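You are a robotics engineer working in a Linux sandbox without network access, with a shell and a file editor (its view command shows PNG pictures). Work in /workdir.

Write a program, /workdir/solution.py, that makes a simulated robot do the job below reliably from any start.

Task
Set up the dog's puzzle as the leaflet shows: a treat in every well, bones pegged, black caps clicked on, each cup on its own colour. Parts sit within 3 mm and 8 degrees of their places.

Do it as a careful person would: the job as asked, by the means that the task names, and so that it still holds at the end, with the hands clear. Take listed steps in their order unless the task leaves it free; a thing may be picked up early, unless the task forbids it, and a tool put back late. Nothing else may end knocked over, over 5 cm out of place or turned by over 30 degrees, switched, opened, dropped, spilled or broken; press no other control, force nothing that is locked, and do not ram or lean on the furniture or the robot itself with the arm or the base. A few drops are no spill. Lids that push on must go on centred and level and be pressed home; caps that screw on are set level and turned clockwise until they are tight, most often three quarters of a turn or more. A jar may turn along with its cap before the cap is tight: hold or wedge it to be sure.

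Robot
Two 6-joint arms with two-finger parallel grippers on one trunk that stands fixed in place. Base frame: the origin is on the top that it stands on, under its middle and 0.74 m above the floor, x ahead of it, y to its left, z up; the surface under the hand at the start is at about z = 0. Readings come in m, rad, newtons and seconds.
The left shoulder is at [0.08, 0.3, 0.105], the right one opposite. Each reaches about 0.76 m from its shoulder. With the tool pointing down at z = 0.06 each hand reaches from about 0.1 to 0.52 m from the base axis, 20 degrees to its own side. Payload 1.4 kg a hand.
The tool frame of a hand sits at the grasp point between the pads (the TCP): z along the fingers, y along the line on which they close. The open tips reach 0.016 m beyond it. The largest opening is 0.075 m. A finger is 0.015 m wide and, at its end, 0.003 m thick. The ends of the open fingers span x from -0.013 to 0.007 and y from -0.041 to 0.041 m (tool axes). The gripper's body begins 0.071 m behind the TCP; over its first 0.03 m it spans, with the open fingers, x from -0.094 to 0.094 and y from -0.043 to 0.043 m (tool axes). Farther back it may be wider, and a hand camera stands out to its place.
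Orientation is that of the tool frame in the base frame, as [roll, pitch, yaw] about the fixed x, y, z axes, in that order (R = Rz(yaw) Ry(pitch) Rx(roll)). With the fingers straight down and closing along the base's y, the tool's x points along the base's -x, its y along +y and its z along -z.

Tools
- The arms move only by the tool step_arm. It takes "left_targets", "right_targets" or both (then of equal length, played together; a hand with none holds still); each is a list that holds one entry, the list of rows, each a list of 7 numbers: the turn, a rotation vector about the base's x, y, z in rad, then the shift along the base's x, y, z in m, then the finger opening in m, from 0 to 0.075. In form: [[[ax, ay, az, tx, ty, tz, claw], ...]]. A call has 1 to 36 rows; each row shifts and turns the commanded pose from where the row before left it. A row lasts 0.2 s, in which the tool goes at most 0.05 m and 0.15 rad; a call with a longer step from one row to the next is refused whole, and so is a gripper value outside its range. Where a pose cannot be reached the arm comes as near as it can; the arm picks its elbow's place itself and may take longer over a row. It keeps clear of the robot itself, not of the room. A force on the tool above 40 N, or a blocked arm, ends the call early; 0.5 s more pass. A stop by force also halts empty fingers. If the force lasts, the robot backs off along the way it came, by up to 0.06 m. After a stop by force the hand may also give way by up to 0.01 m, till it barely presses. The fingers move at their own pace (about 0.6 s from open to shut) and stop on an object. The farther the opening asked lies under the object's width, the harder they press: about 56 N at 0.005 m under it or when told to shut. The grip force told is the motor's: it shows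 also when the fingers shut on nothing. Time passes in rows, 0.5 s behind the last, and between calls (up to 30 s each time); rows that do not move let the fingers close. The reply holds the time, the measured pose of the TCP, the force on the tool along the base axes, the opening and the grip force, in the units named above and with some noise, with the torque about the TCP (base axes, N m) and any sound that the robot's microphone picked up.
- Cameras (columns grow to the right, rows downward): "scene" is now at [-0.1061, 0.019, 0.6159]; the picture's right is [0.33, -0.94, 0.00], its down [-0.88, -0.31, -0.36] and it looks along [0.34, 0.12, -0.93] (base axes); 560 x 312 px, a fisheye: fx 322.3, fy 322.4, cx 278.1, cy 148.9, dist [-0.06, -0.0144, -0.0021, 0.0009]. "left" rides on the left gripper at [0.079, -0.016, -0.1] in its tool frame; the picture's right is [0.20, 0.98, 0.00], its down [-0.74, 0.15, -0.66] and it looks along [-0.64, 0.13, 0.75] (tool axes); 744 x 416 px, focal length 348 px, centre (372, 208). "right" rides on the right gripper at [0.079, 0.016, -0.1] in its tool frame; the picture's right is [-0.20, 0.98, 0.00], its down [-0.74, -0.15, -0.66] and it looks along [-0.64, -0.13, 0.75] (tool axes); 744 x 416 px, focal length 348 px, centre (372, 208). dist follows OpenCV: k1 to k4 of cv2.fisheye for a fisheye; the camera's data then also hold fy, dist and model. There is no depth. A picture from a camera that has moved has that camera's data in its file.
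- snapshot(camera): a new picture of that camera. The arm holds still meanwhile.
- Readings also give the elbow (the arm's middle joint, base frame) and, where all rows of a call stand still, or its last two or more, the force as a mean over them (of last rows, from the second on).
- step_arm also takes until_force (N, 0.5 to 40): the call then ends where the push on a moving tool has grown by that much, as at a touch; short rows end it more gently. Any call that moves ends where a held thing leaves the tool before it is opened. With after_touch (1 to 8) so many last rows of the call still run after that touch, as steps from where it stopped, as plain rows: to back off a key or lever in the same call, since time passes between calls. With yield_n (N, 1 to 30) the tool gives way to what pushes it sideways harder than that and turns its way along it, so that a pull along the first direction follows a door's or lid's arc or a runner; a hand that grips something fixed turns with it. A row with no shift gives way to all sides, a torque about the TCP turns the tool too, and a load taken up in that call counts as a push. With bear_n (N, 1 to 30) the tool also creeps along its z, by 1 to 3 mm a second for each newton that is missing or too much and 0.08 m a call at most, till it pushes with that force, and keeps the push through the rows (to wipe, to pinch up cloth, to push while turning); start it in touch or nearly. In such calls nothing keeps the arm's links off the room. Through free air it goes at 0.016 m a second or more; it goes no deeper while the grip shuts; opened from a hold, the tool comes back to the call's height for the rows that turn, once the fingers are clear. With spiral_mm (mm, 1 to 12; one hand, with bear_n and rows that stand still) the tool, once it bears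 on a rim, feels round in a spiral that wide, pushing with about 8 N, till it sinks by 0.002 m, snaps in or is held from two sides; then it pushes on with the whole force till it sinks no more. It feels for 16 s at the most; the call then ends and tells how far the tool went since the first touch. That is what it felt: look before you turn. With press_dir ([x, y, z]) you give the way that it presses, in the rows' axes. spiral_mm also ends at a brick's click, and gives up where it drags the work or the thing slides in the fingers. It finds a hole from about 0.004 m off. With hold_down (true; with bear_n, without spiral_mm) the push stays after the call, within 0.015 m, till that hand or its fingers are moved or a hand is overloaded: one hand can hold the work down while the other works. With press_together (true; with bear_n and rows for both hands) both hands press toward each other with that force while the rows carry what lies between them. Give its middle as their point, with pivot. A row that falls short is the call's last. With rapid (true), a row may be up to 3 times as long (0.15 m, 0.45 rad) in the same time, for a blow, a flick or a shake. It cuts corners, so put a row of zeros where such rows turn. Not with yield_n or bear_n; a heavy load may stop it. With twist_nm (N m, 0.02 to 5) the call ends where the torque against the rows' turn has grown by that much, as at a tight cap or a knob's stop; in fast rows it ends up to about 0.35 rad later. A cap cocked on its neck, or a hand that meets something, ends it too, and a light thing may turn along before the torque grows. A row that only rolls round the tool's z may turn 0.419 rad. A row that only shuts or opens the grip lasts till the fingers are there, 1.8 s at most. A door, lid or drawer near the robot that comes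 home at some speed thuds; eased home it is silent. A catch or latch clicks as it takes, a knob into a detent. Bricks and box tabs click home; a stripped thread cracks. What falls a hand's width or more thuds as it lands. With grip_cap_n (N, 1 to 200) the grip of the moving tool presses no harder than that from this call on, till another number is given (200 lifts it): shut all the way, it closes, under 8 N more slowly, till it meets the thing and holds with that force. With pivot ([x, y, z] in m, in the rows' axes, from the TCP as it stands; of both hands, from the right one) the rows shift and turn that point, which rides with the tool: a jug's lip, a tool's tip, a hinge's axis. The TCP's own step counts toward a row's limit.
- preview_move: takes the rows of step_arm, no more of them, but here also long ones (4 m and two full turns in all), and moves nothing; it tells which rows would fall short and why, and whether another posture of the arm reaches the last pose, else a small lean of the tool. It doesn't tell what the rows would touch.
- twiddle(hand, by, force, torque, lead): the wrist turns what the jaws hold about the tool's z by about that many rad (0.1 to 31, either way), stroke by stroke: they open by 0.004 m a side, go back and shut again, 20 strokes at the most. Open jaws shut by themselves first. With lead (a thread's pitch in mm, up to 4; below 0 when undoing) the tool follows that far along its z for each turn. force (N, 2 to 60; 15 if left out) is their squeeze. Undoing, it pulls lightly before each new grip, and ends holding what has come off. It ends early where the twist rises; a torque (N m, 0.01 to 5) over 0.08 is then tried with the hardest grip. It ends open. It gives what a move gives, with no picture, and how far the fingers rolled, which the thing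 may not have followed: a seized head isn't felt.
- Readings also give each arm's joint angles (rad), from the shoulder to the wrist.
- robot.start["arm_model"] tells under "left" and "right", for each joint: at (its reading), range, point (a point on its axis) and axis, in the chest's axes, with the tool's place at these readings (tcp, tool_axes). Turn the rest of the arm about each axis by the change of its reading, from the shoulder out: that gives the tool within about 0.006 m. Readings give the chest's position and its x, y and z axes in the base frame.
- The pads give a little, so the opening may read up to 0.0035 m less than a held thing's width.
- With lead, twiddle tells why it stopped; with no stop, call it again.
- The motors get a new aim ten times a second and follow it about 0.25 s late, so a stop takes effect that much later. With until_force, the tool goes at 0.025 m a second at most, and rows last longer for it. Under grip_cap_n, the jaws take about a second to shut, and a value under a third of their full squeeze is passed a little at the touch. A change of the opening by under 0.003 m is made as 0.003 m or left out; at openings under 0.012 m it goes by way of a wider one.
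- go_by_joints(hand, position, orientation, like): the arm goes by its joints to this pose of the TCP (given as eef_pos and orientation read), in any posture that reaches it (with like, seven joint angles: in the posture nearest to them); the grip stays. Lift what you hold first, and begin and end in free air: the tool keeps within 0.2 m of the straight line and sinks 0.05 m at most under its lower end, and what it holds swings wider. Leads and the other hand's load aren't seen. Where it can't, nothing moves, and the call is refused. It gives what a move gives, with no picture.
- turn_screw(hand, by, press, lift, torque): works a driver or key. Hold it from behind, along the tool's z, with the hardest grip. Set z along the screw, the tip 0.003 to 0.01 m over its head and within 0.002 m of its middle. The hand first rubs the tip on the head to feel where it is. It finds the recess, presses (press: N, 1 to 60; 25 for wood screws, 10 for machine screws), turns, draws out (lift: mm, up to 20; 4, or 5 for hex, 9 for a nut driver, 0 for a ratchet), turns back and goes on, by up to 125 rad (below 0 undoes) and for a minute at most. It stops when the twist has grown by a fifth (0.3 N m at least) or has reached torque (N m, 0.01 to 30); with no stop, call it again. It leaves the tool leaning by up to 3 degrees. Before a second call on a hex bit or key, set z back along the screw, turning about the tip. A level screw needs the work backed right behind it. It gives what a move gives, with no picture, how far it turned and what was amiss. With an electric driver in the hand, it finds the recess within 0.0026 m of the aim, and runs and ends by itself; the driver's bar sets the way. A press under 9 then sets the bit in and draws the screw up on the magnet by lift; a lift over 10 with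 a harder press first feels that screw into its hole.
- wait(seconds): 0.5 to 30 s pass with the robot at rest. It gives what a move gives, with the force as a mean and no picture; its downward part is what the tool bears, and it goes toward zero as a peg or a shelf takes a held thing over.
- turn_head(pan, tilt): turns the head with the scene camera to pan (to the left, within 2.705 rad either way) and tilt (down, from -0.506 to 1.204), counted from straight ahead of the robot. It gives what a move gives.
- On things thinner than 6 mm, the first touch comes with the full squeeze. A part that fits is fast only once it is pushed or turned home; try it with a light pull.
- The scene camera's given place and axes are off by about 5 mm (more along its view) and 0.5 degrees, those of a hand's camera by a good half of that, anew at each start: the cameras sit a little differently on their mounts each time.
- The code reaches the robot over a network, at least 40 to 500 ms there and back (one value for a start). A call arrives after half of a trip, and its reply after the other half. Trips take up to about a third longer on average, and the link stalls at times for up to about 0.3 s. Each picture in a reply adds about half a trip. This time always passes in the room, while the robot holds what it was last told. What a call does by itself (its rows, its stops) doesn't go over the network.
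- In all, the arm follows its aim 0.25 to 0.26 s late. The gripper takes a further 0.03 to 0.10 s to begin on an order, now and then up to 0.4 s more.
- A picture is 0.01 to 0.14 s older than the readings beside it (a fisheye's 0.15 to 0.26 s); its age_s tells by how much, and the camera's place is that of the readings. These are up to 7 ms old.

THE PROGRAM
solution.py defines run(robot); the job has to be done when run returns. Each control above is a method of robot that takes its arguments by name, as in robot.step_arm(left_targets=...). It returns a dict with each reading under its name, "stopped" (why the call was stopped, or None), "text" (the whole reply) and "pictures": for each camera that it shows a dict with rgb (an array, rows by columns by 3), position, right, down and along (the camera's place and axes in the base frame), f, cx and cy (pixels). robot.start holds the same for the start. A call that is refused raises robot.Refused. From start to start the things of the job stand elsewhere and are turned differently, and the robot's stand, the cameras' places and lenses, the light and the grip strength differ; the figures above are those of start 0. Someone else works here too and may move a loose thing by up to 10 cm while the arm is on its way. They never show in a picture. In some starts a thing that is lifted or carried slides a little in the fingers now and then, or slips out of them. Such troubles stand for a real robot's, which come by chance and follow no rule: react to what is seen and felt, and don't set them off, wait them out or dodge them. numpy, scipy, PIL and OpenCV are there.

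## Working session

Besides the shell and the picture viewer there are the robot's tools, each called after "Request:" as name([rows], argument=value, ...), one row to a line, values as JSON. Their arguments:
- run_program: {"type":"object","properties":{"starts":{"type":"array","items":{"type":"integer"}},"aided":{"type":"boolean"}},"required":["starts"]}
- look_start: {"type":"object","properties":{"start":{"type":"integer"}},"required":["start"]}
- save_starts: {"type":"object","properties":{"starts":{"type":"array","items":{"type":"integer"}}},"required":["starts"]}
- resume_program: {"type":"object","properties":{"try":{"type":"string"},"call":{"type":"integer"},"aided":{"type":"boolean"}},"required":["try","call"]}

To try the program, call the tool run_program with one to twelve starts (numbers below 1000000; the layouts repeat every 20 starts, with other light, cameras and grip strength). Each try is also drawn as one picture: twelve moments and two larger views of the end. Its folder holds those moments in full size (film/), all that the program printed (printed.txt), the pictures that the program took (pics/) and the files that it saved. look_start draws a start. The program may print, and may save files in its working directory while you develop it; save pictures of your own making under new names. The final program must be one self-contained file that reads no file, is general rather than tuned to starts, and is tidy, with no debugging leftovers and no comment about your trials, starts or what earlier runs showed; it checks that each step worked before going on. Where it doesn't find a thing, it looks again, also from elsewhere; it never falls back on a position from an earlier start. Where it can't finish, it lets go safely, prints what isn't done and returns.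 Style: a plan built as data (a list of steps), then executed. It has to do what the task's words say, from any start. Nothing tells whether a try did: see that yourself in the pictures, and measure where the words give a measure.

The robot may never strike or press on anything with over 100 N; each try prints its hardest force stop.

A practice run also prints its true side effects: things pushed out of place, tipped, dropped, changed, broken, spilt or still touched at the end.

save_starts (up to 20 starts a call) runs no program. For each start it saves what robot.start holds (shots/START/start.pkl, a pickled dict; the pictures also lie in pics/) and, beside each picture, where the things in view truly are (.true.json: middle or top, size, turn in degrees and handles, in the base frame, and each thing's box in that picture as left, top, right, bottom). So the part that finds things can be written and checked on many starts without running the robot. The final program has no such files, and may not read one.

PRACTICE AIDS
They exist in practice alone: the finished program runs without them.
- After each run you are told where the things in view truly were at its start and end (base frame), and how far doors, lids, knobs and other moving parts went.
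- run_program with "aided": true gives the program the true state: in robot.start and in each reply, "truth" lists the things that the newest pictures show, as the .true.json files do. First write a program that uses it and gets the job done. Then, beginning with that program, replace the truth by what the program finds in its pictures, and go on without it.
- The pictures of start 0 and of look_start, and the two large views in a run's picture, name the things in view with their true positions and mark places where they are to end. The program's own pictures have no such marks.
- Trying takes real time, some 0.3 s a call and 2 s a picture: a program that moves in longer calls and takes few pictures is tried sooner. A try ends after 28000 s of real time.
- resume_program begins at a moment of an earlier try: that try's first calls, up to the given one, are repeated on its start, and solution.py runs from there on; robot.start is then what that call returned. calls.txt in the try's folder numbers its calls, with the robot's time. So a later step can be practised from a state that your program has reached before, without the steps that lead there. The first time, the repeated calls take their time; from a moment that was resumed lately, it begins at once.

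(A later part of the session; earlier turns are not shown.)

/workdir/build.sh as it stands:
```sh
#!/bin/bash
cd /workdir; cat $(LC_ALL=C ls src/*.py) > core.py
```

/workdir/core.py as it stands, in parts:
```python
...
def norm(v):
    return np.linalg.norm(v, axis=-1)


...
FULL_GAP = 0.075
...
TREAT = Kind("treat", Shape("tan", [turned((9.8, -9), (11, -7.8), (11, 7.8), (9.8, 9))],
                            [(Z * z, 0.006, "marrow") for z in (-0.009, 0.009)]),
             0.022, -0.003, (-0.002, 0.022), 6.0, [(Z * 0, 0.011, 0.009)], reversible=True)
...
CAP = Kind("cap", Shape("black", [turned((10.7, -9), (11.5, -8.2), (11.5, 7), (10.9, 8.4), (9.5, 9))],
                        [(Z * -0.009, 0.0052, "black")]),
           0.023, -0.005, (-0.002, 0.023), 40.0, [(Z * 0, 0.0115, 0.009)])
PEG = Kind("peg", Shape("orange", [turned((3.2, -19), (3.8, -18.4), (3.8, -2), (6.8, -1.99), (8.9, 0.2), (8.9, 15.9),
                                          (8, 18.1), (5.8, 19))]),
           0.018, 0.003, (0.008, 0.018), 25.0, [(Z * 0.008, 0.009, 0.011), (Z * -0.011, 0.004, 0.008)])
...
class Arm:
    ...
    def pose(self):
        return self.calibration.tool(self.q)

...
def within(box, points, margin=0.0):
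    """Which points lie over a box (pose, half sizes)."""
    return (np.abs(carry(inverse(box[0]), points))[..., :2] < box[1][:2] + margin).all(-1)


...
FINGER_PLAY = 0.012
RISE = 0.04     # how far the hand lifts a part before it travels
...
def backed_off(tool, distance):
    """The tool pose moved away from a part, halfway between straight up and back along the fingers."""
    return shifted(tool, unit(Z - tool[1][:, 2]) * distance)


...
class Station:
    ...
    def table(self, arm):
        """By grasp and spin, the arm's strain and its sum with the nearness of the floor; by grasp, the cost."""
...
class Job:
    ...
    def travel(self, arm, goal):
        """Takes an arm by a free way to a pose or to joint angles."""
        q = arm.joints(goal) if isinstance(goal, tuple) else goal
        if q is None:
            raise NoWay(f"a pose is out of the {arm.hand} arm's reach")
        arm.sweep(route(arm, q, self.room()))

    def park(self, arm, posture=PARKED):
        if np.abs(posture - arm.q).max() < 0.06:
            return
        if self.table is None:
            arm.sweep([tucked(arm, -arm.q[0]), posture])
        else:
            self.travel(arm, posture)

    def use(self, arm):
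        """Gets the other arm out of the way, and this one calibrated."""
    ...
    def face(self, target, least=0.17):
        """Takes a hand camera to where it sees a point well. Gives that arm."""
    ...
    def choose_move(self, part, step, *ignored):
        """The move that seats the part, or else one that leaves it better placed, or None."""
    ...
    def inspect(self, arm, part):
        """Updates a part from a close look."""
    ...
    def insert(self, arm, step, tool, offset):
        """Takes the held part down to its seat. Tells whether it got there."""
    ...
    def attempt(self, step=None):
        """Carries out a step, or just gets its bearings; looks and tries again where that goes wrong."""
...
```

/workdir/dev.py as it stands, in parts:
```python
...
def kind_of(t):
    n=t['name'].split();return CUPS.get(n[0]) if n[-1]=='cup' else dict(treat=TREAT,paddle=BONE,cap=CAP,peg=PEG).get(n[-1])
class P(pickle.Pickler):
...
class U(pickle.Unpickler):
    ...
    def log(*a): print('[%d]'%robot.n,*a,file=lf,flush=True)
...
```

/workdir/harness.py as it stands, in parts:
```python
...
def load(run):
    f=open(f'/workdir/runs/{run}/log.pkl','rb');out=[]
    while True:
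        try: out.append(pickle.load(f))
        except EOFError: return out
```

```bash
cd /workdir && sed -n 251,640p src/g_job.py
```

```text
    # Choosing a move

    def stations(self, part, room):
        flips = (0, np.pi) if part.kind.reversible and part.tilt > 1 else (0,)
        return [Station(part.kind, (part.pose[0], part.pose[1] @ about_x(flip)), room) for flip in flips]

    def goal(self, step, room):
        """The station where the step's part is let go."""
        return Station(step.kind, shifted(self.seat(step), Z * step.fall), room, step=step)

    def free_spots(self, part, room):
        """Flat places, well apart, with the most room for a part and the hand round it."""
        radius = norm(part.kind.shape.corners[:, :2]).max()
        spots = MAP[::10, ::10][(~grown(~self.table.top | self.table.clutter, 51))[::10, ::10]]
        spots = spots[within(self.table.mat, spots, -radius - 0.02) | ~within(self.table.mat, spots, radius + 0.025)]
        spots[:, 2] = MAT_TOP * within(self.table.mat, spots)
        things = Room(room.columns, room.boxes[1:], [])
        spare = np.minimum(*(r.distances(spots + Z * 0.005, floor=-1, reach=0.1) for r in (things, TRUNK))) - radius
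        reach = np.minimum(*(norm((spots - arm_base(hand))[:, :2]) for hand in SIDE))
        merit = np.minimum(spare, 0.06) - 0.3 * np.abs(reach - 0.31) - 0.1 * norm(spots - self.board[0]) + spots[:, 2]
        chosen = []
        for i in np.argsort(-merit):
            if spare[i] > 0.022 and spots[i, 0] > 0.08 and all(norm(spots[i] - other) > 0.055 for other in chosen):
                chosen.append(spots[i])
        return chosen[:16]

    def stopovers(self, part, room):
        """Where the part may be left and taken anew. A squat part that is let go at a slant settles flat."""
        kind, yaws = part.kind, np.arange(8) * np.pi / 4
        if not kind.round:
            ways = [(axes, [axes]) for axes in attitudes(kind, False)]
        elif kind is PEG:
            ways = [(axes, [axes]) for axes in [np.eye(3)] + [lying(kind, yaw) for yaw in yaws]]
        else:
            ways = [(np.eye(3), [np.eye(3)] + [about_z(yaw) @ about_y(0.42) for yaw in yaws])]
            ways += [(lying(kind, yaw), [lying(kind, yaw) @ about_y(slant) for slant in (0, -0.35, 0.35)]) for yaw in yaws]
        for spot, (axes, slanted) in product(self.free_spots(part, room), ways):
            rest = Part(kind, resting(kind, spot, axes))
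            takes = self.stations(rest, room)
            for i, slant in enumerate(slanted):
                leave = Station(kind, resting(kind, spot, slant), room, spot[2], rest.pose)
                toll = 1.5 + norm(spot - part.pose[0]) + 0.3 * (spot[2] == 0) + 0.3 * (i > 0) + 0.3 * rest.tilt + 2 * (kind is PEG)
                yield from ((leave, take, toll) for take in takes)

    def choose_move(self, part, step, *ignored):
        """The move that seats the part, or else one that leaves it better placed, or None."""
        room = self.room(part, *ignored)
        sources, goal = self.stations(part, room), self.goal(step, room)
        cost, moves = best_way(self.arms, sources, goal)
        if cost > 3.0:
            cost, moves = min((cost, moves), best_way(self.arms, sources, goal, list(self.stopovers(part, room))),
                              key=lambda way: way[0])
        return moves[0] if moves else None

    def move_aside(self, part, hindered):
        """A move that takes a part out of another's way, or None."""
        room = self.room(part)
        sources = self.stations(part, room)
        goals = [(likeliest_way(self.arms, sources, leave, ())[0] + toll, leave) for leave, _, toll in self.stopovers(part, room)
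                 if norm(leave.pose[0] - hindered.pose[0]) > 0.2]
        for _, goal in sorted(goals, key=lambda option: option[0])[:12]:
            for move in best_way(self.arms, sources, goal)[1]:
                return move
        return None

    def choose_part(self, step):
        """The handiest of the likeliest loose parts of the step's kind. Looks again, and from elsewhere, if there is none."""
        def cost(part):
            strain = likeliest_way(self.arms, self.stations(part, room), goal, ())[0]
            return min(strain, 5) + 12 * max(0.75 - part.score, 0) + 6 * sum(overlap(part, other) for other in self.stuck)

        if not self.likely(step.kind):
            self.survey(thorough=True)
        if not self.likely(step.kind):
            self.search([step.kind])
        if not self.likely(step.kind):
            raise Trouble(f"no {step.kind.name} is to be seen")
        room = self.room()
        goal = self.goal(step, room)
        return min(self.likely(step.kind), key=cost)

    # Handling parts

    def inspect(self, arm, part):
        """Updates a part from a close look."""
        view = arm.look()
        found = measure(view, part, 0.006 + 1.5 * part.doubt, self.table, self.board)
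        keep('inspect', view, [found, part], self)  #D
        log('  seen', found.kind.name, '%.2f' % found.score, found.pose[0] * 1000, 'tilt %d' % np.degrees(found.tilt), 'moved', (found.pose[0] - part.pose[0]) * 1000)  #D
        if found.score < self.SURE:
            self.refuted.append(part)
            self.loose.remove(part)
            raise Trouble(f"the {part.kind.name} is not where it was seen")
        part.pose, part.score, part.doubt = found.pose, 1.0, 0.002

    def approach(self, part, choose):
        """Looks at a part till the hand is just over the grasp of the move that is then chosen. Gives that move, or None."""
        move = choose()
        if move and move.arm not in self.calibrated:
            self.use(move.arm)
            move = choose()
        for _ in range(5):
            if move:
                arm = move.arm
                self.use(arm)
                arm.opening = min(move.width + FINGER_PLAY + 2 * part.doubt, FULL_GAP)
                self.travel(arm, backed_off(move.take, RISE))
            else:
                arm = self.face(part.pose[0])
            self.inspect(arm, part)
            move = choose()
            if move is None:
                return None
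            miss = difference(backed_off(move.take, RISE), arm.pose)
            if move.arm is arm and norm(miss[:3]) < 0.02 and norm(miss[3:]) < 0.35:
                return move
        raise Trouble(f"the looks at the {part.kind.name} don't agree")

    def make_room(self, part, step):
        """Moves aside a neighbour that keeps the hands from a part."""
        neighbours = [other for other in self.loose if other.firm and not overlap(part, other) and norm(other.pose[0] - part.pose[0]) < 0.2]
        for other in sorted(neighbours, key=lambda other: norm(other.pose[0] - part.pose[0]))[:5]:
            move = self.choose_move(part, step, other) and self.approach(other, lambda: self.move_aside(other, part))
            if move:
                self.take(move, other)
                self.set_down(move)
                return
        self.stuck.append(part)
        raise Trouble(f"no arm can move the {part.kind.name}")

    def take(self, move, part):
        """Grips a part, lifts it and sees how it sits in the fingers."""
        arm, self.move = move.arm, move
        log('  take', arm.hand, 'grasp', move.grasp, 'cost %.2f' % move.cost, 'q', arm.q)  #D
        arm.opening = move.width + FINGER_PLAY
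        arm.slide(backed_off(move.take, 0.025))
        arm.settle(move.take, within=0.0015)
        position, axes = chain(inverse(arm.pose), move.source.pose)
        self.loose.remove(part)
        arm.set_fingers(0.0, rows=5, grip_cap_n=part.kind.squeeze)
        log('  grip gap %.1f' % (arm.gap * 1000), 'in hand', position * 1000, arm.reply[arm.hand + '_finger_force'])  #D
        if not move.width - 0.005 < arm.gap < move.width + 0.003:
            raise Trouble(f"the fingers missed the {part.kind.name}")
        planned = chain(inverse(move.take), move.source.pose)[1]
        arm.held = Part(part.kind, (position * [1, 0, 1], about_y(turn_of(axes @ planned.T)[1]) @ planned))
        arm.rise(RISE)
        self.look_at_held(arm, arm.look())

    def release(self, arm, rise=RISE, width=0.0):
        arm.held = None
        arm.set_fingers(max(arm.gap, width) + FINGER_PLAY)
        arm.rise(rise)

    def look_at_held(self, arm, view):
        """Measures how the part sits in the fingers."""
        found = measure_held(view, arm.calibration.mount, arm.held)
        keep('held', view, [Part(found.kind, chain(arm.pose, found.pose)), Part(found.kind, chain(arm.pose, arm.held.pose))], self)  #D
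        d = difference(found.pose, arm.held.pose); log('  held %.2f' % found.score, d[:3] * 1000, np.degrees(d[3:]))  #D
        if found.score > 0.25:
            arm.held = found

    def tool_for(self, arm, pose):
        """The tool pose that gives the held part a pose; a round part keeps its spin."""
        axes = arm.pose[1] @ arm.held.pose[1]
        axes = swing(axes[:, 2], pose[1][:, 2]) @ axes if arm.held.kind.round else pose[1]
        return chain((pose[0], axes), inverse(arm.held.pose))

    def set_down(self, move):
        """Leaves the held part at a stopover; higher than planned if it has slid down in the fingers."""
        arm, kind = move.arm, move.arm.held.kind
        self.travel(arm, shifted(move.leave, Z * RISE))
        self.look_at_held(arm, arm.look())
        lowest = carry(chain(move.leave, arm.held.pose), kind.shape.corners)[:, 2].min()
        tool = shifted(move.leave, Z * max(move.goal.floor - lowest, -0.001))
        arm.slide(shifted(tool, Z * 0.015))
        arm.settle(tool, within=0.0015)
        part = Part(kind, move.goal.rest, 1.0, 0.005)
        self.loose.append(part)
        self.release(arm)
        return part

    def board_in(self, view, covered=None):
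        """The board as a hand camera's view shows it, but for what a part covers."""
        view = self.without_parts(view)
        if covered:
            view.hide(carry(covered.pose, covered.kind.shape.corners), margin=4)
        fit = fit_board(view, self.outline, self.board, spread(0.003, 0.003, 0.0015, 0.006, 0.006, 0.015), 16)
        d = difference(fit.pose, self.board); log('  board %.2f %d' % (fit.score, fit.count), d[:3] * 1000, np.degrees(d[3:]))  #D
        keep('board', view, [(self.outline, fit.pose)], self)  #D
        if fit.score < 0.3:
            raise Trouble("the board is not where it was seen")
        return fit.pose

    def seated_in(self, view, step, board):
        """The fit of a part that should be on its seat."""
        shape, seat, view = step.kind.shape, self.seat(step, board), self.without_parts(view, step)

        def outline(eye):
            samples = shape(eye)
            return samples[samples[:, 2] > shape.low[2] + step.sunk - 1e-4]

        if step.kind.round:
            shifts, scores = search_shifts(view, outline, seat, 24)
            start = view.on_plane(view.project(seat[0]) + shifts[scores.argmax()], seat[0][2]), seat[1]
        else:
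            start = max(((seat[0], about_z(yaw) @ seat[1]) for yaw in np.arange(-0.36, 0.37, 0.03)),
                        key=lambda pose: search_shifts(view, outline, pose, 2)[1].max())
        fit = fit_outline([view], outline, start, spread(0.002, 0.002, 0.001, 0.01, 0.01, 0.1), (8, 5, 3, 2, 2))
        d = difference(fit.pose, seat); log('  seated', step.name, '%.2f %d' % (fit.score, fit.count), d[:3] * 1000, np.degrees(d[3:]))  #D
        keep('after', view, [Part(step.kind, fit.pose)], self)  #D
        return fit

    def line_up(self, arm, step):
        """Brings the held part just over its seat. Gives the tool's pose there, and the seat's offset from a turned bone."""
        for look in range(3 if step.push else 1):
            view = arm.look()
            board = self.board_in(view, Part(step.kind, chain(arm.pose, arm.held.pose)))
            if step.kind in CUPS.values():
                view.hide_line(carry(board, step.seat * [1, 1, 0] + RING_RADIUS * level(np.arange(48) * np.pi / 24)))
            self.look_at_held(arm, view)
            view.hide(carry(chain(arm.pose, arm.held.pose), step.kind.shape.corners), margin=3)
            seat = wanted = self.seat(step, board)
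            if step.bone:
                bone = self.seated_in(view, step.bone, board)
                if bone.score < 0.25:
                    raise Trouble(f"{step.bone.name} is not in its place")
                seat = carry(bone.pose, step.seat - step.bone.seat), board[1]
                wanted = bone.pose[0] + board[1] @ (step.seat - step.bone.seat), board[1]
            tool, tip = self.tool_for(arm, seat), carry(arm.held.pose, -Z * step.kind.half)
            miss = norm((carry(tool, tip) - carry(arm.pose, tip))[:2])
            log('  miss %.1f' % (miss * 1000))  #D
            if look and miss < 0.001:
                break
            arm.settle(shifted(tool, Z * (step.entry + 0.003)), tip, within=0.0007 if step.push else 0.0012)
        return tool, (wanted[0] - seat[0]) * [1, 1, 0]

    def insert(self, arm, step, tool, offset):
        """Takes the held part down to its seat. Tells whether it got there."""
        def short():
            return (arm.pose[0] - tool[0])[2] - step.fall

        def bear(force, *more, **options):
            log('   short', difference(arm.pose, tool)[:3] * 1000)  #D
            arm.bear(force, min(int(max(short(), 0.008) / 0.002) + 3, 36), *more, **options)
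            log('   then ', difference(arm.pose, tool)[:3] * 1000)  #D

        if not step.push:
            arm.slide(shifted(tool, Z * step.fall), pace=0.003)
            return short() < 0.003
        arm.heard = ""
        bear(min(step.push, 4.0))
        if short() > max(step.entry - 0.004, 0.0045):
            if step.kind in CUPS.values():
                return False
            bear(8.0, spiral_mm=4)
            if short() > step.entry - 0.005:
                return False
        if short() > 0.004 and norm(offset) > 0.001:
            bear(3.0, offset + 0.003 * unit(offset))
        if step.kind is CAP:
            for force in (step.push, step.push + 8.0):
                if "snap" not in arm.heard and short() > -0.006 and norm((arm.pose[0] - tool[0])[:2]) < 0.005:
                    bear(force)
            bear(1.0)
            step.snapped = "snap" in arm.heard
            return step.snapped
        if short() > 0.0035:
            bear(step.push + 3.0)
        return short() < 0.0035 and norm((arm.pose[0] - tool[0] - offset)[:2]) < 0.006

    def check(self, arm, step):
        """Whether the hand's camera shows the step's part on its seat."""
        view = arm.look()
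        if step.kind is TREAT:
            board = self.board_in(view)
            for post in POSTS:
                view.hide(carry(board, post + turned((6, 0), (6, 37)).reshape(-1, 3)), margin=1)
            keep('after', view, [Part(TREAT, self.seat(step, board))], self)  #D
            return well_is_filled(view, self.seat(step, board), board[0][2] + step.seat[2] + step.entry - TREAT.half)
        board = self.board_in(view, Part(step.kind, self.seat(step)))
        fit = self.seated_in(view, step, board)
        miss = difference(fit.pose, self.seat(step, board))
        least, play = (0.4, 0.0027) if step.kind in CUPS.values() else (0.25, 0.004)
        return fit.score > least and norm(miss[:2]) < play and abs(miss[2]) < 0.0035 and (step.kind.round or abs(miss[5]) < 0.25)

    def put(self, move, step):
        arm = move.arm
        self.travel(arm, shifted(move.leave, Z * move.goal.rise))
        for _ in range(4):
            tool, offset = self.line_up(arm, step)
            if self.insert(arm, step, tool, offset):
                break
            arm.rise(tool[0][2] + step.entry + HOVER - arm.pose[0][2])
        else:
            raise Trouble(f"the {step.kind.name} doesn't go in")
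        self.release(arm, 0.02)
        step.done = self.check(arm, step)
        arm.rise(0.02)
        if not step.done:
            raise Trouble(f"the {step.kind.name} is not on its seat")

    # Going through the plan

    def carry_out(self, step):
        keep('step', step, None, self)  #D
        if self.move and self.move.goal.step is step and step.kind is not CAP or step.snapped:
            step.done = self.check(self.face(self.seat(step)[0]), step)
            if step.done:
                return
        part = self.choose_part(step)
        for _ in range(6):
            move = self.approach(part, lambda: self.choose_move(part, step))
            if move is None:
                self.make_room(part, step)
                continue
            self.take(move, part)
            if move.goal.step:
                return self.put(move, step)
            part = self.set_down(move)
        raise Trouble(f"the {step.kind.name} doesn't come to lie handily")

    def let_go(self):
        """Frees the hands; a part that is still held is set down at a free spot."""
        for arm in self.arms:
            if arm.opening == 0 and (arm.held is None or arm.gap < self.move.width - 0.006):
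                self.release(arm, 0.03, self.move.width)
            if arm.adrift:
                arm.rise(0.03)
            if arm.held:
                grasp, part = self.move.grasp, Part(arm.held.kind, chain(arm.pose, arm.held.pose))
                stops = sorted(self.stopovers(part, self.room()), key=lambda stop: stop[0].costs(arm)[grasp] + stop[2])
                moves = (Move(arm, grasp, self.move.source, leave) for leave, _, _ in stops)
                move = next((move for move in moves if move.leave is not None), None)
                if move is None:
                    raise Trouble(f"there is no free spot for the {part.kind.name}")
                self.set_down(move)

    def attempt(self, step=None):
        """Carries out a step, or just gets its bearings; looks and tries again where that goes wrong."""
        for _ in range(self.ATTEMPTS):
            try:
                if self.stale:
                    self.let_go()
                    self.survey(thorough=self.table is None)
                if step:
                    self.carry_out(step)
                else:
                    self.search(KIT)
                return True
            except (Trouble, self.robot.Refused) as trouble:
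                print(f"{step.name if step else 'survey'}: {trouble}")
                self.stale = True
                self.troubles = getattr(self, 'troubles', 0) + 1  #D
                if self.troubles > MOST_TROUBLES: return False  #D
        return False

    def run(self):
        if self.attempt():
            all(self.attempt(step) for step in self.plan if not step.done)
        left = [step.name for step in self.plan if not step.done]
        if left or not self.plan:
            print("Not done:", ", ".join(left) or "everything")
        try:
            self.let_go()
            for arm in self.arms:
                self.park(arm)
        except (Trouble, self.robot.Refused) as trouble:
            print(f"The arms are not parked: {trouble}")


def run(robot):
    Job(robot).run()
```

```bash
cd /workdir && ls runs | tr '\n' ' '; df -h . | tail -1; cat hs.py; cat ins.py; cat kv2.py; cat hc.py; cat ed.py; cat lg.sh
```

```text
002_start1 003_start0 004_start0 005_start0 005_start9 006_start13 006_start14 006_start15 006_start6 007_start14 008_start1 008_start5 009_start0 010_start1 010_start7 011_start0 012_start0 013_start0 014_start0 015_start0 016_start0 016_start2 016_start3 016_start4 017_start1 017_start10 017_start14 017_start17 017_start3 017_start4 017_start5 017_start8 018_start0 018_start11 018_start12 018_start13 018_start15 018_start16 018_start18 018_start19 018_start2 018_start6 018_start7 018_start9 /dev/vda        252G  3.8G   78G   5% /
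import glob,re,numpy as np
for f in sorted(glob.glob('/workdir/runs/01[6-9]*/log.txt')+glob.glob('/workdir/runs/0[2-9]*/log.txt')):
    for l in open(f):
        m=re.match(r'\[(\d+)\]   held ([\d.]+) \[(.*)\] \[(.*)\]',l)
        if m:
            a=np.array(m[3].split(),float);b=np.array(m[4].split(),float)
            if float(m[2])<.4 or np.abs(a).max()>2.6 or np.abs(b).max()>6: print(f.split('/')[-2],l.strip())
"""ins.py glob kind: insertion sequences"""
import glob,re,sys,numpy as np
from harness import load
from scipy.spatial.transform import Rotation as R
for f in sorted(glob.glob('/workdir/runs/%s/log.txt'%sys.argv[1])):
    run=f.split('/')[-2];L=load(run);cur=None;out='';hand=None
    def flush():
        if cur and sys.argv[2] in cur and out: print(run[4:],cur,out)
    for l in open(f):
        m=re.match(r'\[(\d+)\] +(.*)',l.rstrip())
        if not m: continue
        n,t=int(m[1]),m[2]
        if t.startswith('=='): flush();cur=t[3:].split(' cpu')[0];out='';first=True
        elif t.startswith('take'): hand=t.split()[1];out+=' '+hand[0]
        elif t.startswith('miss'): out+=' m'+t[5:];first=True
        elif t.startswith('short') and first:
            r=L[n][2];k=n
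            while hand+'_orientation' not in L[k][2]: k-=1
            out+=' L%d'%np.degrees(np.arccos(-R.from_euler('xyz',L[k][2][hand+'_orientation']).as_matrix()[2,2]));first=False
        elif t.startswith('bear ') : out+=' |%s%s%s'%(t.split()[1][:-2],'s'*('spiral' in t),'*'*('snap' in str(L[n][2].get('heard'))))
        elif t.startswith('then'):
            a=np.array(t[t.index('[')+1:-1].split(),float);out+=':%.1f/%.1f'%(np.hypot(*a[:2]),a[2])
        elif t.startswith('!!'): out+=' !!'+t[3:40]
    flush()
"""kv2.py run:n[,run:n...] [tag]: sheet of chosen kept views, with and without dots"""
import kv
from kv import *
T=[];cache={}
for it in sys.argv[1].split(','):
    r,n=it.split(':');cache.setdefault(r,None);cache[r]=cache[r] or kept(r)
    for k in cache[r]:
        if k[1]==int(n) and k[0] in (sys.argv[2] if len(sys.argv)>2 else 'inspect'):
            for d in (False,True): kv.DOTS=d;T.append(tile(k))
sheet(T,6)
from hb import *
import kv
from harness import load
from dims import sheet
rng=np.random.default_rng(0);E=collections.defaultdict(list);T=[]
kindname=sys.argv[1]
for run,a,b,tb in pairs(TB):
    p=a[3][0]
    if kindname not in p.kind.name: continue
    board=b[3][0][1];t=[t for t in a[4] if kind_of(t) is p.kind]
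    if not t: continue
    t=min(t,key=lambda t:norm(p.pose[0]-t['centre']))
    if norm(p.pose[0]-t['centre'])>.04: continue
    v=unpacked(a[2]);hand='left' if v.project(v.pose[0]+v.pose[1]@CAMERA_MOUNT['left'][1].T@(np.array([0,0,0])-CAMERA_MOUNT['left'][0]))[0]<0 else None
    L=globals().setdefault('L_'+run,None) or load(run);globals()['L_'+run]=L;hand=L[a[1]][1]['camera']
    mount=CAMERA_MOUNT[hand];tool=chain(v.pose,inverse(mount))
    v.hidden[:]=0;k=a[1]
    while hand+'_finger_gap' not in L[k][2]: k-=1
    hide_fingers(v,tool,L[k][2][hand+'_finger_gap'])
    true=carry(board,carry(inverse(tb),np.array(t['centre'])))+(p.pose[1]@X*.01 if p.kind is BONE else 0)
    prior=chain(inverse(tool),(true,np.eye(3) if p.kind.round else p.pose[1]))
    prior=nudged(prior,rng.normal(size=6)*[.001,.0002,.001,.01,.03,.01])
    for mask in (0,1):
        if mask:
            for ring in RINGS: v.hide_line(carry(board,ring+RING_RADIUS*level(np.arange(32)*np.pi/16)))
        f=measure_held(v,mount,Part(p.kind,prior));q=Part(p.kind,chain(tool,f.pose))
        r=error(q,board,tb,a[4],v.pose)
        if r:
            foot=carry(q.pose,-Z*q.kind.half)
            E[mask,run].append([*r[0],r[1],f.score])
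            if mask and (abs(r[0][3])>1.5 or abs(r[1])>3): print(run,a[1],r[0],'%.1f %.2f'%(r[1],f.score),t['tilt']);T.append(kv.tile((a[0],a[1],a[2],[q],None,None)))
print('los right up | ahead z | tilt score')
for k in sorted(E): e=np.array(E[k]);print(k,len(e),np.median(e,0),'sd',e.std(0))
if T: sheet(T[:24],6)
def sub(f,a,b,n=1):
    f='/workdir/src/'+f if '/' not in f else f
    s=open(f).read();assert a in s,(f,a);open(f,'w').write(s.replace(a,b,n))
def between(f,a,b,new):
    f='/workdir/src/'+f if '/' not in f else f
    s=open(f).read();i=s.index(a);j=s.index(b,i+1) if b else len(s);open(f,'w').write(s[:i]+new+s[j:])
#!/bin/bash
# lg.sh RUN [from [to]]
awk -v a=${2:-0} -v b=${3:-99999} '{n=$1;gsub(/[\[\]]/,"",n); if(n+0>=a && n+0<=b) print}' runs/$1/log.txt | grep -v "${X:-settle\|options\|calib\|direct\|  held\|  board\|resync\|  well}" | cut -c1-${W:-170}
```

```bash
cd /workdir && cat harness.py lay2.py; sed -n 1,40p kv.py; cat hb.py; python3 -c "
import json
for t in json.load(open('shots/15/'+[f for f in __import__('os').listdir('shots/15') if 'true' in f and 'scene' in f][0])) : print(t)
" 2>&1 | cut -c1-250 | head -40; ls shots/15 shots/15/*
```

```text
"""Development only: logs every call and reply."""
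import time,pickle,zlib,numpy as np,cv2,traceback,sys
def pack(r):
    r=dict(r);r['pictures']={c:{**p,'rgb':cv2.imencode('.png',p['rgb'],[cv2.IMWRITE_PNG_COMPRESSION,1])[1]} for c,p in r.get('pictures',{}).items()};return r
def unpack(r):
    r=dict(r);r['pictures']={c:{**p,'rgb':cv2.imdecode(p['rgb'],1)} for c,p in r.get('pictures',{}).items()};return r
class Spy:
    def __init__(s,robot):
        s.r=robot;s.start=robot.start;s.Refused=robot.Refused;s.f=open('log.pkl','wb');s.n=0;s.note('start',{},pack(robot.start));s.truth=robot.start.get('truth');s.all=list(s.truth or [])
    def note(s,*a): pickle.dump(a,s.f);s.f.flush()
    def __getattr__(s,name):
        def call(**k):
            t=time.time();r=getattr(s.r,name)(**k);s.n+=1;s.note(name,k,pack({**r,"wall":(t,time.time())}))
            if r.get('truth'): s.truth=r['truth'];s.all+=s.truth
            return r
        return call
def load(run):
    f=open(f'/workdir/runs/{run}/log.pkl','rb');out=[]
    while True:
        try: out.append(pickle.load(f))
        except EOFError: return out
from dev import *
def lay(n):
    job,T=U(open(f'/workdir/v/lay{n}.pkl','rb')).load()
    for a in job.arms: a.q=Job.PARKED
    return job,T
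if __name__=='__main__':
  for n in range(20):
    job,T=lay(n)
    print(n,{k.name[:4]:c for k in KIT for c in [sum(kind_of(t) is k for t in T)] if c!=KIT[k]},[(np.int32(np.array(t['centre'])*1000).tolist(),t['tilt']) for t in T if kind_of(t) is CAP],'|',[(np.int32(p.pose[0][:2]*1000).tolist(),int(p.score*100)) for p in job.loose if p.kind is CAP][:3])
"""kv.py run tags [from to] : sheet of kept views"""
from dev import *
from dims import sheet
def tile(k,size=260,full=False):
    tag,n,v,things,truth,board=k;v=unpacked(v)
    items=[(t.kind.shape,t.pose) if isinstance(t,Part) else t for t in things]
    if full or tag in('board','survey'):
        s=-1 if v.fisheye is None else 1.33;h,w=v.hidden.shape;M=np.array([[s,0,w-1 if s<0 else 0],[0,s,h-1 if s<0 else 0.]]);dim=(744,416)
    else:
        ctr=v.project(items[0][1][0]);r=max(np.abs(v.project(carry(items[0][1],things[0].kind.shape.corners))-ctr).max()+14,55);s=size/2/r
        M=np.array([[-s,0,size/2+s*ctr[0]],[0,-s,size/2+s*ctr[1]]]);dim=(size,size)
    im=cv2.warpAffine(np.uint8(v.rgb[...,::-1]),M,dim,flags=cv2.INTER_CUBIC)
    if tag=='survey':
        for t in things:
            if t.score>.22: q=np.int32(M@[*v.project(t.pose[0]),1]);cv2.putText(im,t.kind.name[:2]+'%d'%(t.score*100),(int(q[0])+4,int(q[1])-5),0,.36,(0,255,255),1);cv2.circle(im,tuple(map(int,q)),1,(255,0,255),-1)
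    elif DOTS:
      for shape,pose in items:
        for q in cast(v,shape,pose)[1]: cv2.circle(im,tuple(map(int,(M@[*q,1])*16)),10,(255,255,0),-1,cv2.LINE_AA,4)
    cv2.putText(im,f'{n} {tag}',(3,13),0,.45,(0,255,255),1)
    return im
DOTS=not os.environ.get('ND')
if __name__=='__main__':
    a=sys.argv;lo,hi=(int(a[3]),int(a[4])) if len(a)>4 else (0,1e9);full=bool(os.environ.get('FULL'))
    K=[k for r in a[1].split(',') for k in kept(r) if k[0] in a[2].split(',') and lo<=k[1]<=hi]
    if os.environ.get('KIND'): K=[k for k in K if isinstance(k[3][0],Part) and os.environ['KIND'] in k[3][0].kind.name]
    big=full or any(k[0] in('board','survey') for k in K)
    sheet([tile(k,full=big) for k in K[:6 if big else 24]],2 if big else 6)
"""error of held fits against the board in the same view, in camera axes"""
from dev import *
import collections
TB={'016_start0':(306,-30),'016_start2':(306,-30),'016_start3':(306,-30),'017_start1':(306,-30),'017_start3':(306,-30),'017_start4':(306,20),'017_start8':(306,-30),'017_start5':(306,-30),'017_start10':(306,-230)}
def pairs(runs):
  for run in runs:
    K=kept(run);tb=np.array([*TB[run],39])/1000,np.eye(3)
    for a,b in zip(K,K[1:]):
        if a[0]=='held' and b[0]=='board' and a[1]==b[1]: yield run,a,b,tb
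def error(p,board,tb,truth,eye):
    T=[t for t in truth if kind_of(t) is p.kind]
    c=carry(p.pose,-X*.01*(p.kind is BONE));c=carry(tb,carry(inverse(board),c))
    if not T: return None
    t=min(T,key=lambda t:norm(c-t['centre']));e=c-t['centre']
    if norm(e)>.012: return None
    los=unit(p.pose[0]-eye[0]);r=unit(np.cross(los,Z));u=np.cross(r,los);h=np.cross(Z,r)
    return np.array([e@los,e@r,e@u,e@h,e[2]])*1000,np.degrees(p.tilt)-t['tilt']
if __name__=='__main__':
  E=collections.defaultdict(list)
  for run,a,b,tb in pairs(TB):
    p=a[3][0];r=error(p,b[3][0][1],tb,a[4],a[2].pose)
    if r: E[p.kind.name.split()[-1],run].append([*r[0],r[1]])
  print('los right up | ahead z | tilt')
  for k in sorted(E): e=np.array(E[k]);print(k,len(e),np.median(e,0),'mad',np.median(abs(e-np.median(e,0)),0))
Traceback (most recent call last):
  File "<string>", line 3, in <module>
    for t in json.load(open('shots/15/'+[f for f in __import__('os').listdir('shots/15') if 'true' in f and 'scene' in f][0])) : print(t)
                                        ~~~~~~~~~~~~~~~~~~~~~~~~~~~~~~~~~~~~~~~~~~~~~~~~~~~~~~~~~~~~~~~~~~~~~~~~~~~~~~~~~^^^
IndexError: list index out of range
shots/15/start.pkl

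shots/15:
pics
start.pkl

shots/15/pics:
000_left.json
000_left.png
000_left.true.json
000_right.json
000_right.png
000_right.true.json
000_scene.json
000_scene.png
000_scene.true.json
```

```bash
cd /workdir && cat > x_gather.py <<'E'
import sys;sys.path.insert(0,'/workdir')
import dev,core
from dev import *
def main(job):
    job.attempt();log=core.log
    T={}
    for t in job.robot.all: T[t['name'],round(t['centre'][0],2),round(t['centre'][1],2)]=t
    T=list(T.values());pickle.dump(T,open('truth.pkl','wb'))
    log('loose',[(p.kind.name[:4],np.int32(p.pose[0]*1000).tolist(),int(p.score*100)) for p in job.loose if p.score>.3])
    b=[t for t in T if 'board' in t['name'] or 'puzzle' in t['name']]
    items=[]
    for p in job.loose:
        if p.score<.3 or p.kind not in (TREAT,CAP,PEG): continue
        near=[t for t in T if kind_of(t) is p.kind and norm((p.pose[0]-t['centre'])[:2])<.03]
        if not near or p.kind is CAP or near[0]['tilt']>10 or not within(job.table.mat,p.pose[0],-.015): items.append(p)
    items=sorted(items,key=lambda p:-(p.kind is CAP)-p.score)[:14]
    for p in sorted(items,key=lambda p:p.pose[0][1]):
        step=[s for s in job.plan if s.kind is p.kind][0]
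        try:
            move=job.choose_move(p,step)
            if move and move.arm not in job.calibrated: job.use(move.arm);move=job.choose_move(p,step)
            if move:
                arm=move.arm;job.use(arm);arm.opening=min(move.width+FINGER_PLAY+2*p.doubt,FULL_GAP);job.travel(arm,backed_off(move.take,RISE))
            else: arm=job.face(p.pose[0])
            for i in range(2):
                q=copy(p);job.loose.append(q)
                try: job.inspect(arm,q)
                except Trouble as e: log('!!',e)
                if q in job.loose: job.loose.remove(q)
                if i==0: arm=job.face(p.pose[0],.2)
        except Trouble as e: log('!!',p.kind.name,p.pose[0],e)
    job.calibrated or job.use(job.arms[0])
    for a in job.arms: job.park(a)
    P(open('state_0.pkl','wb')).dump(job)
def run(robot): dev.run(robot,main=main,LIMIT=1800)
E
cp x_gather.py solution.py; ./build.sh
```

```text
(no output)
```

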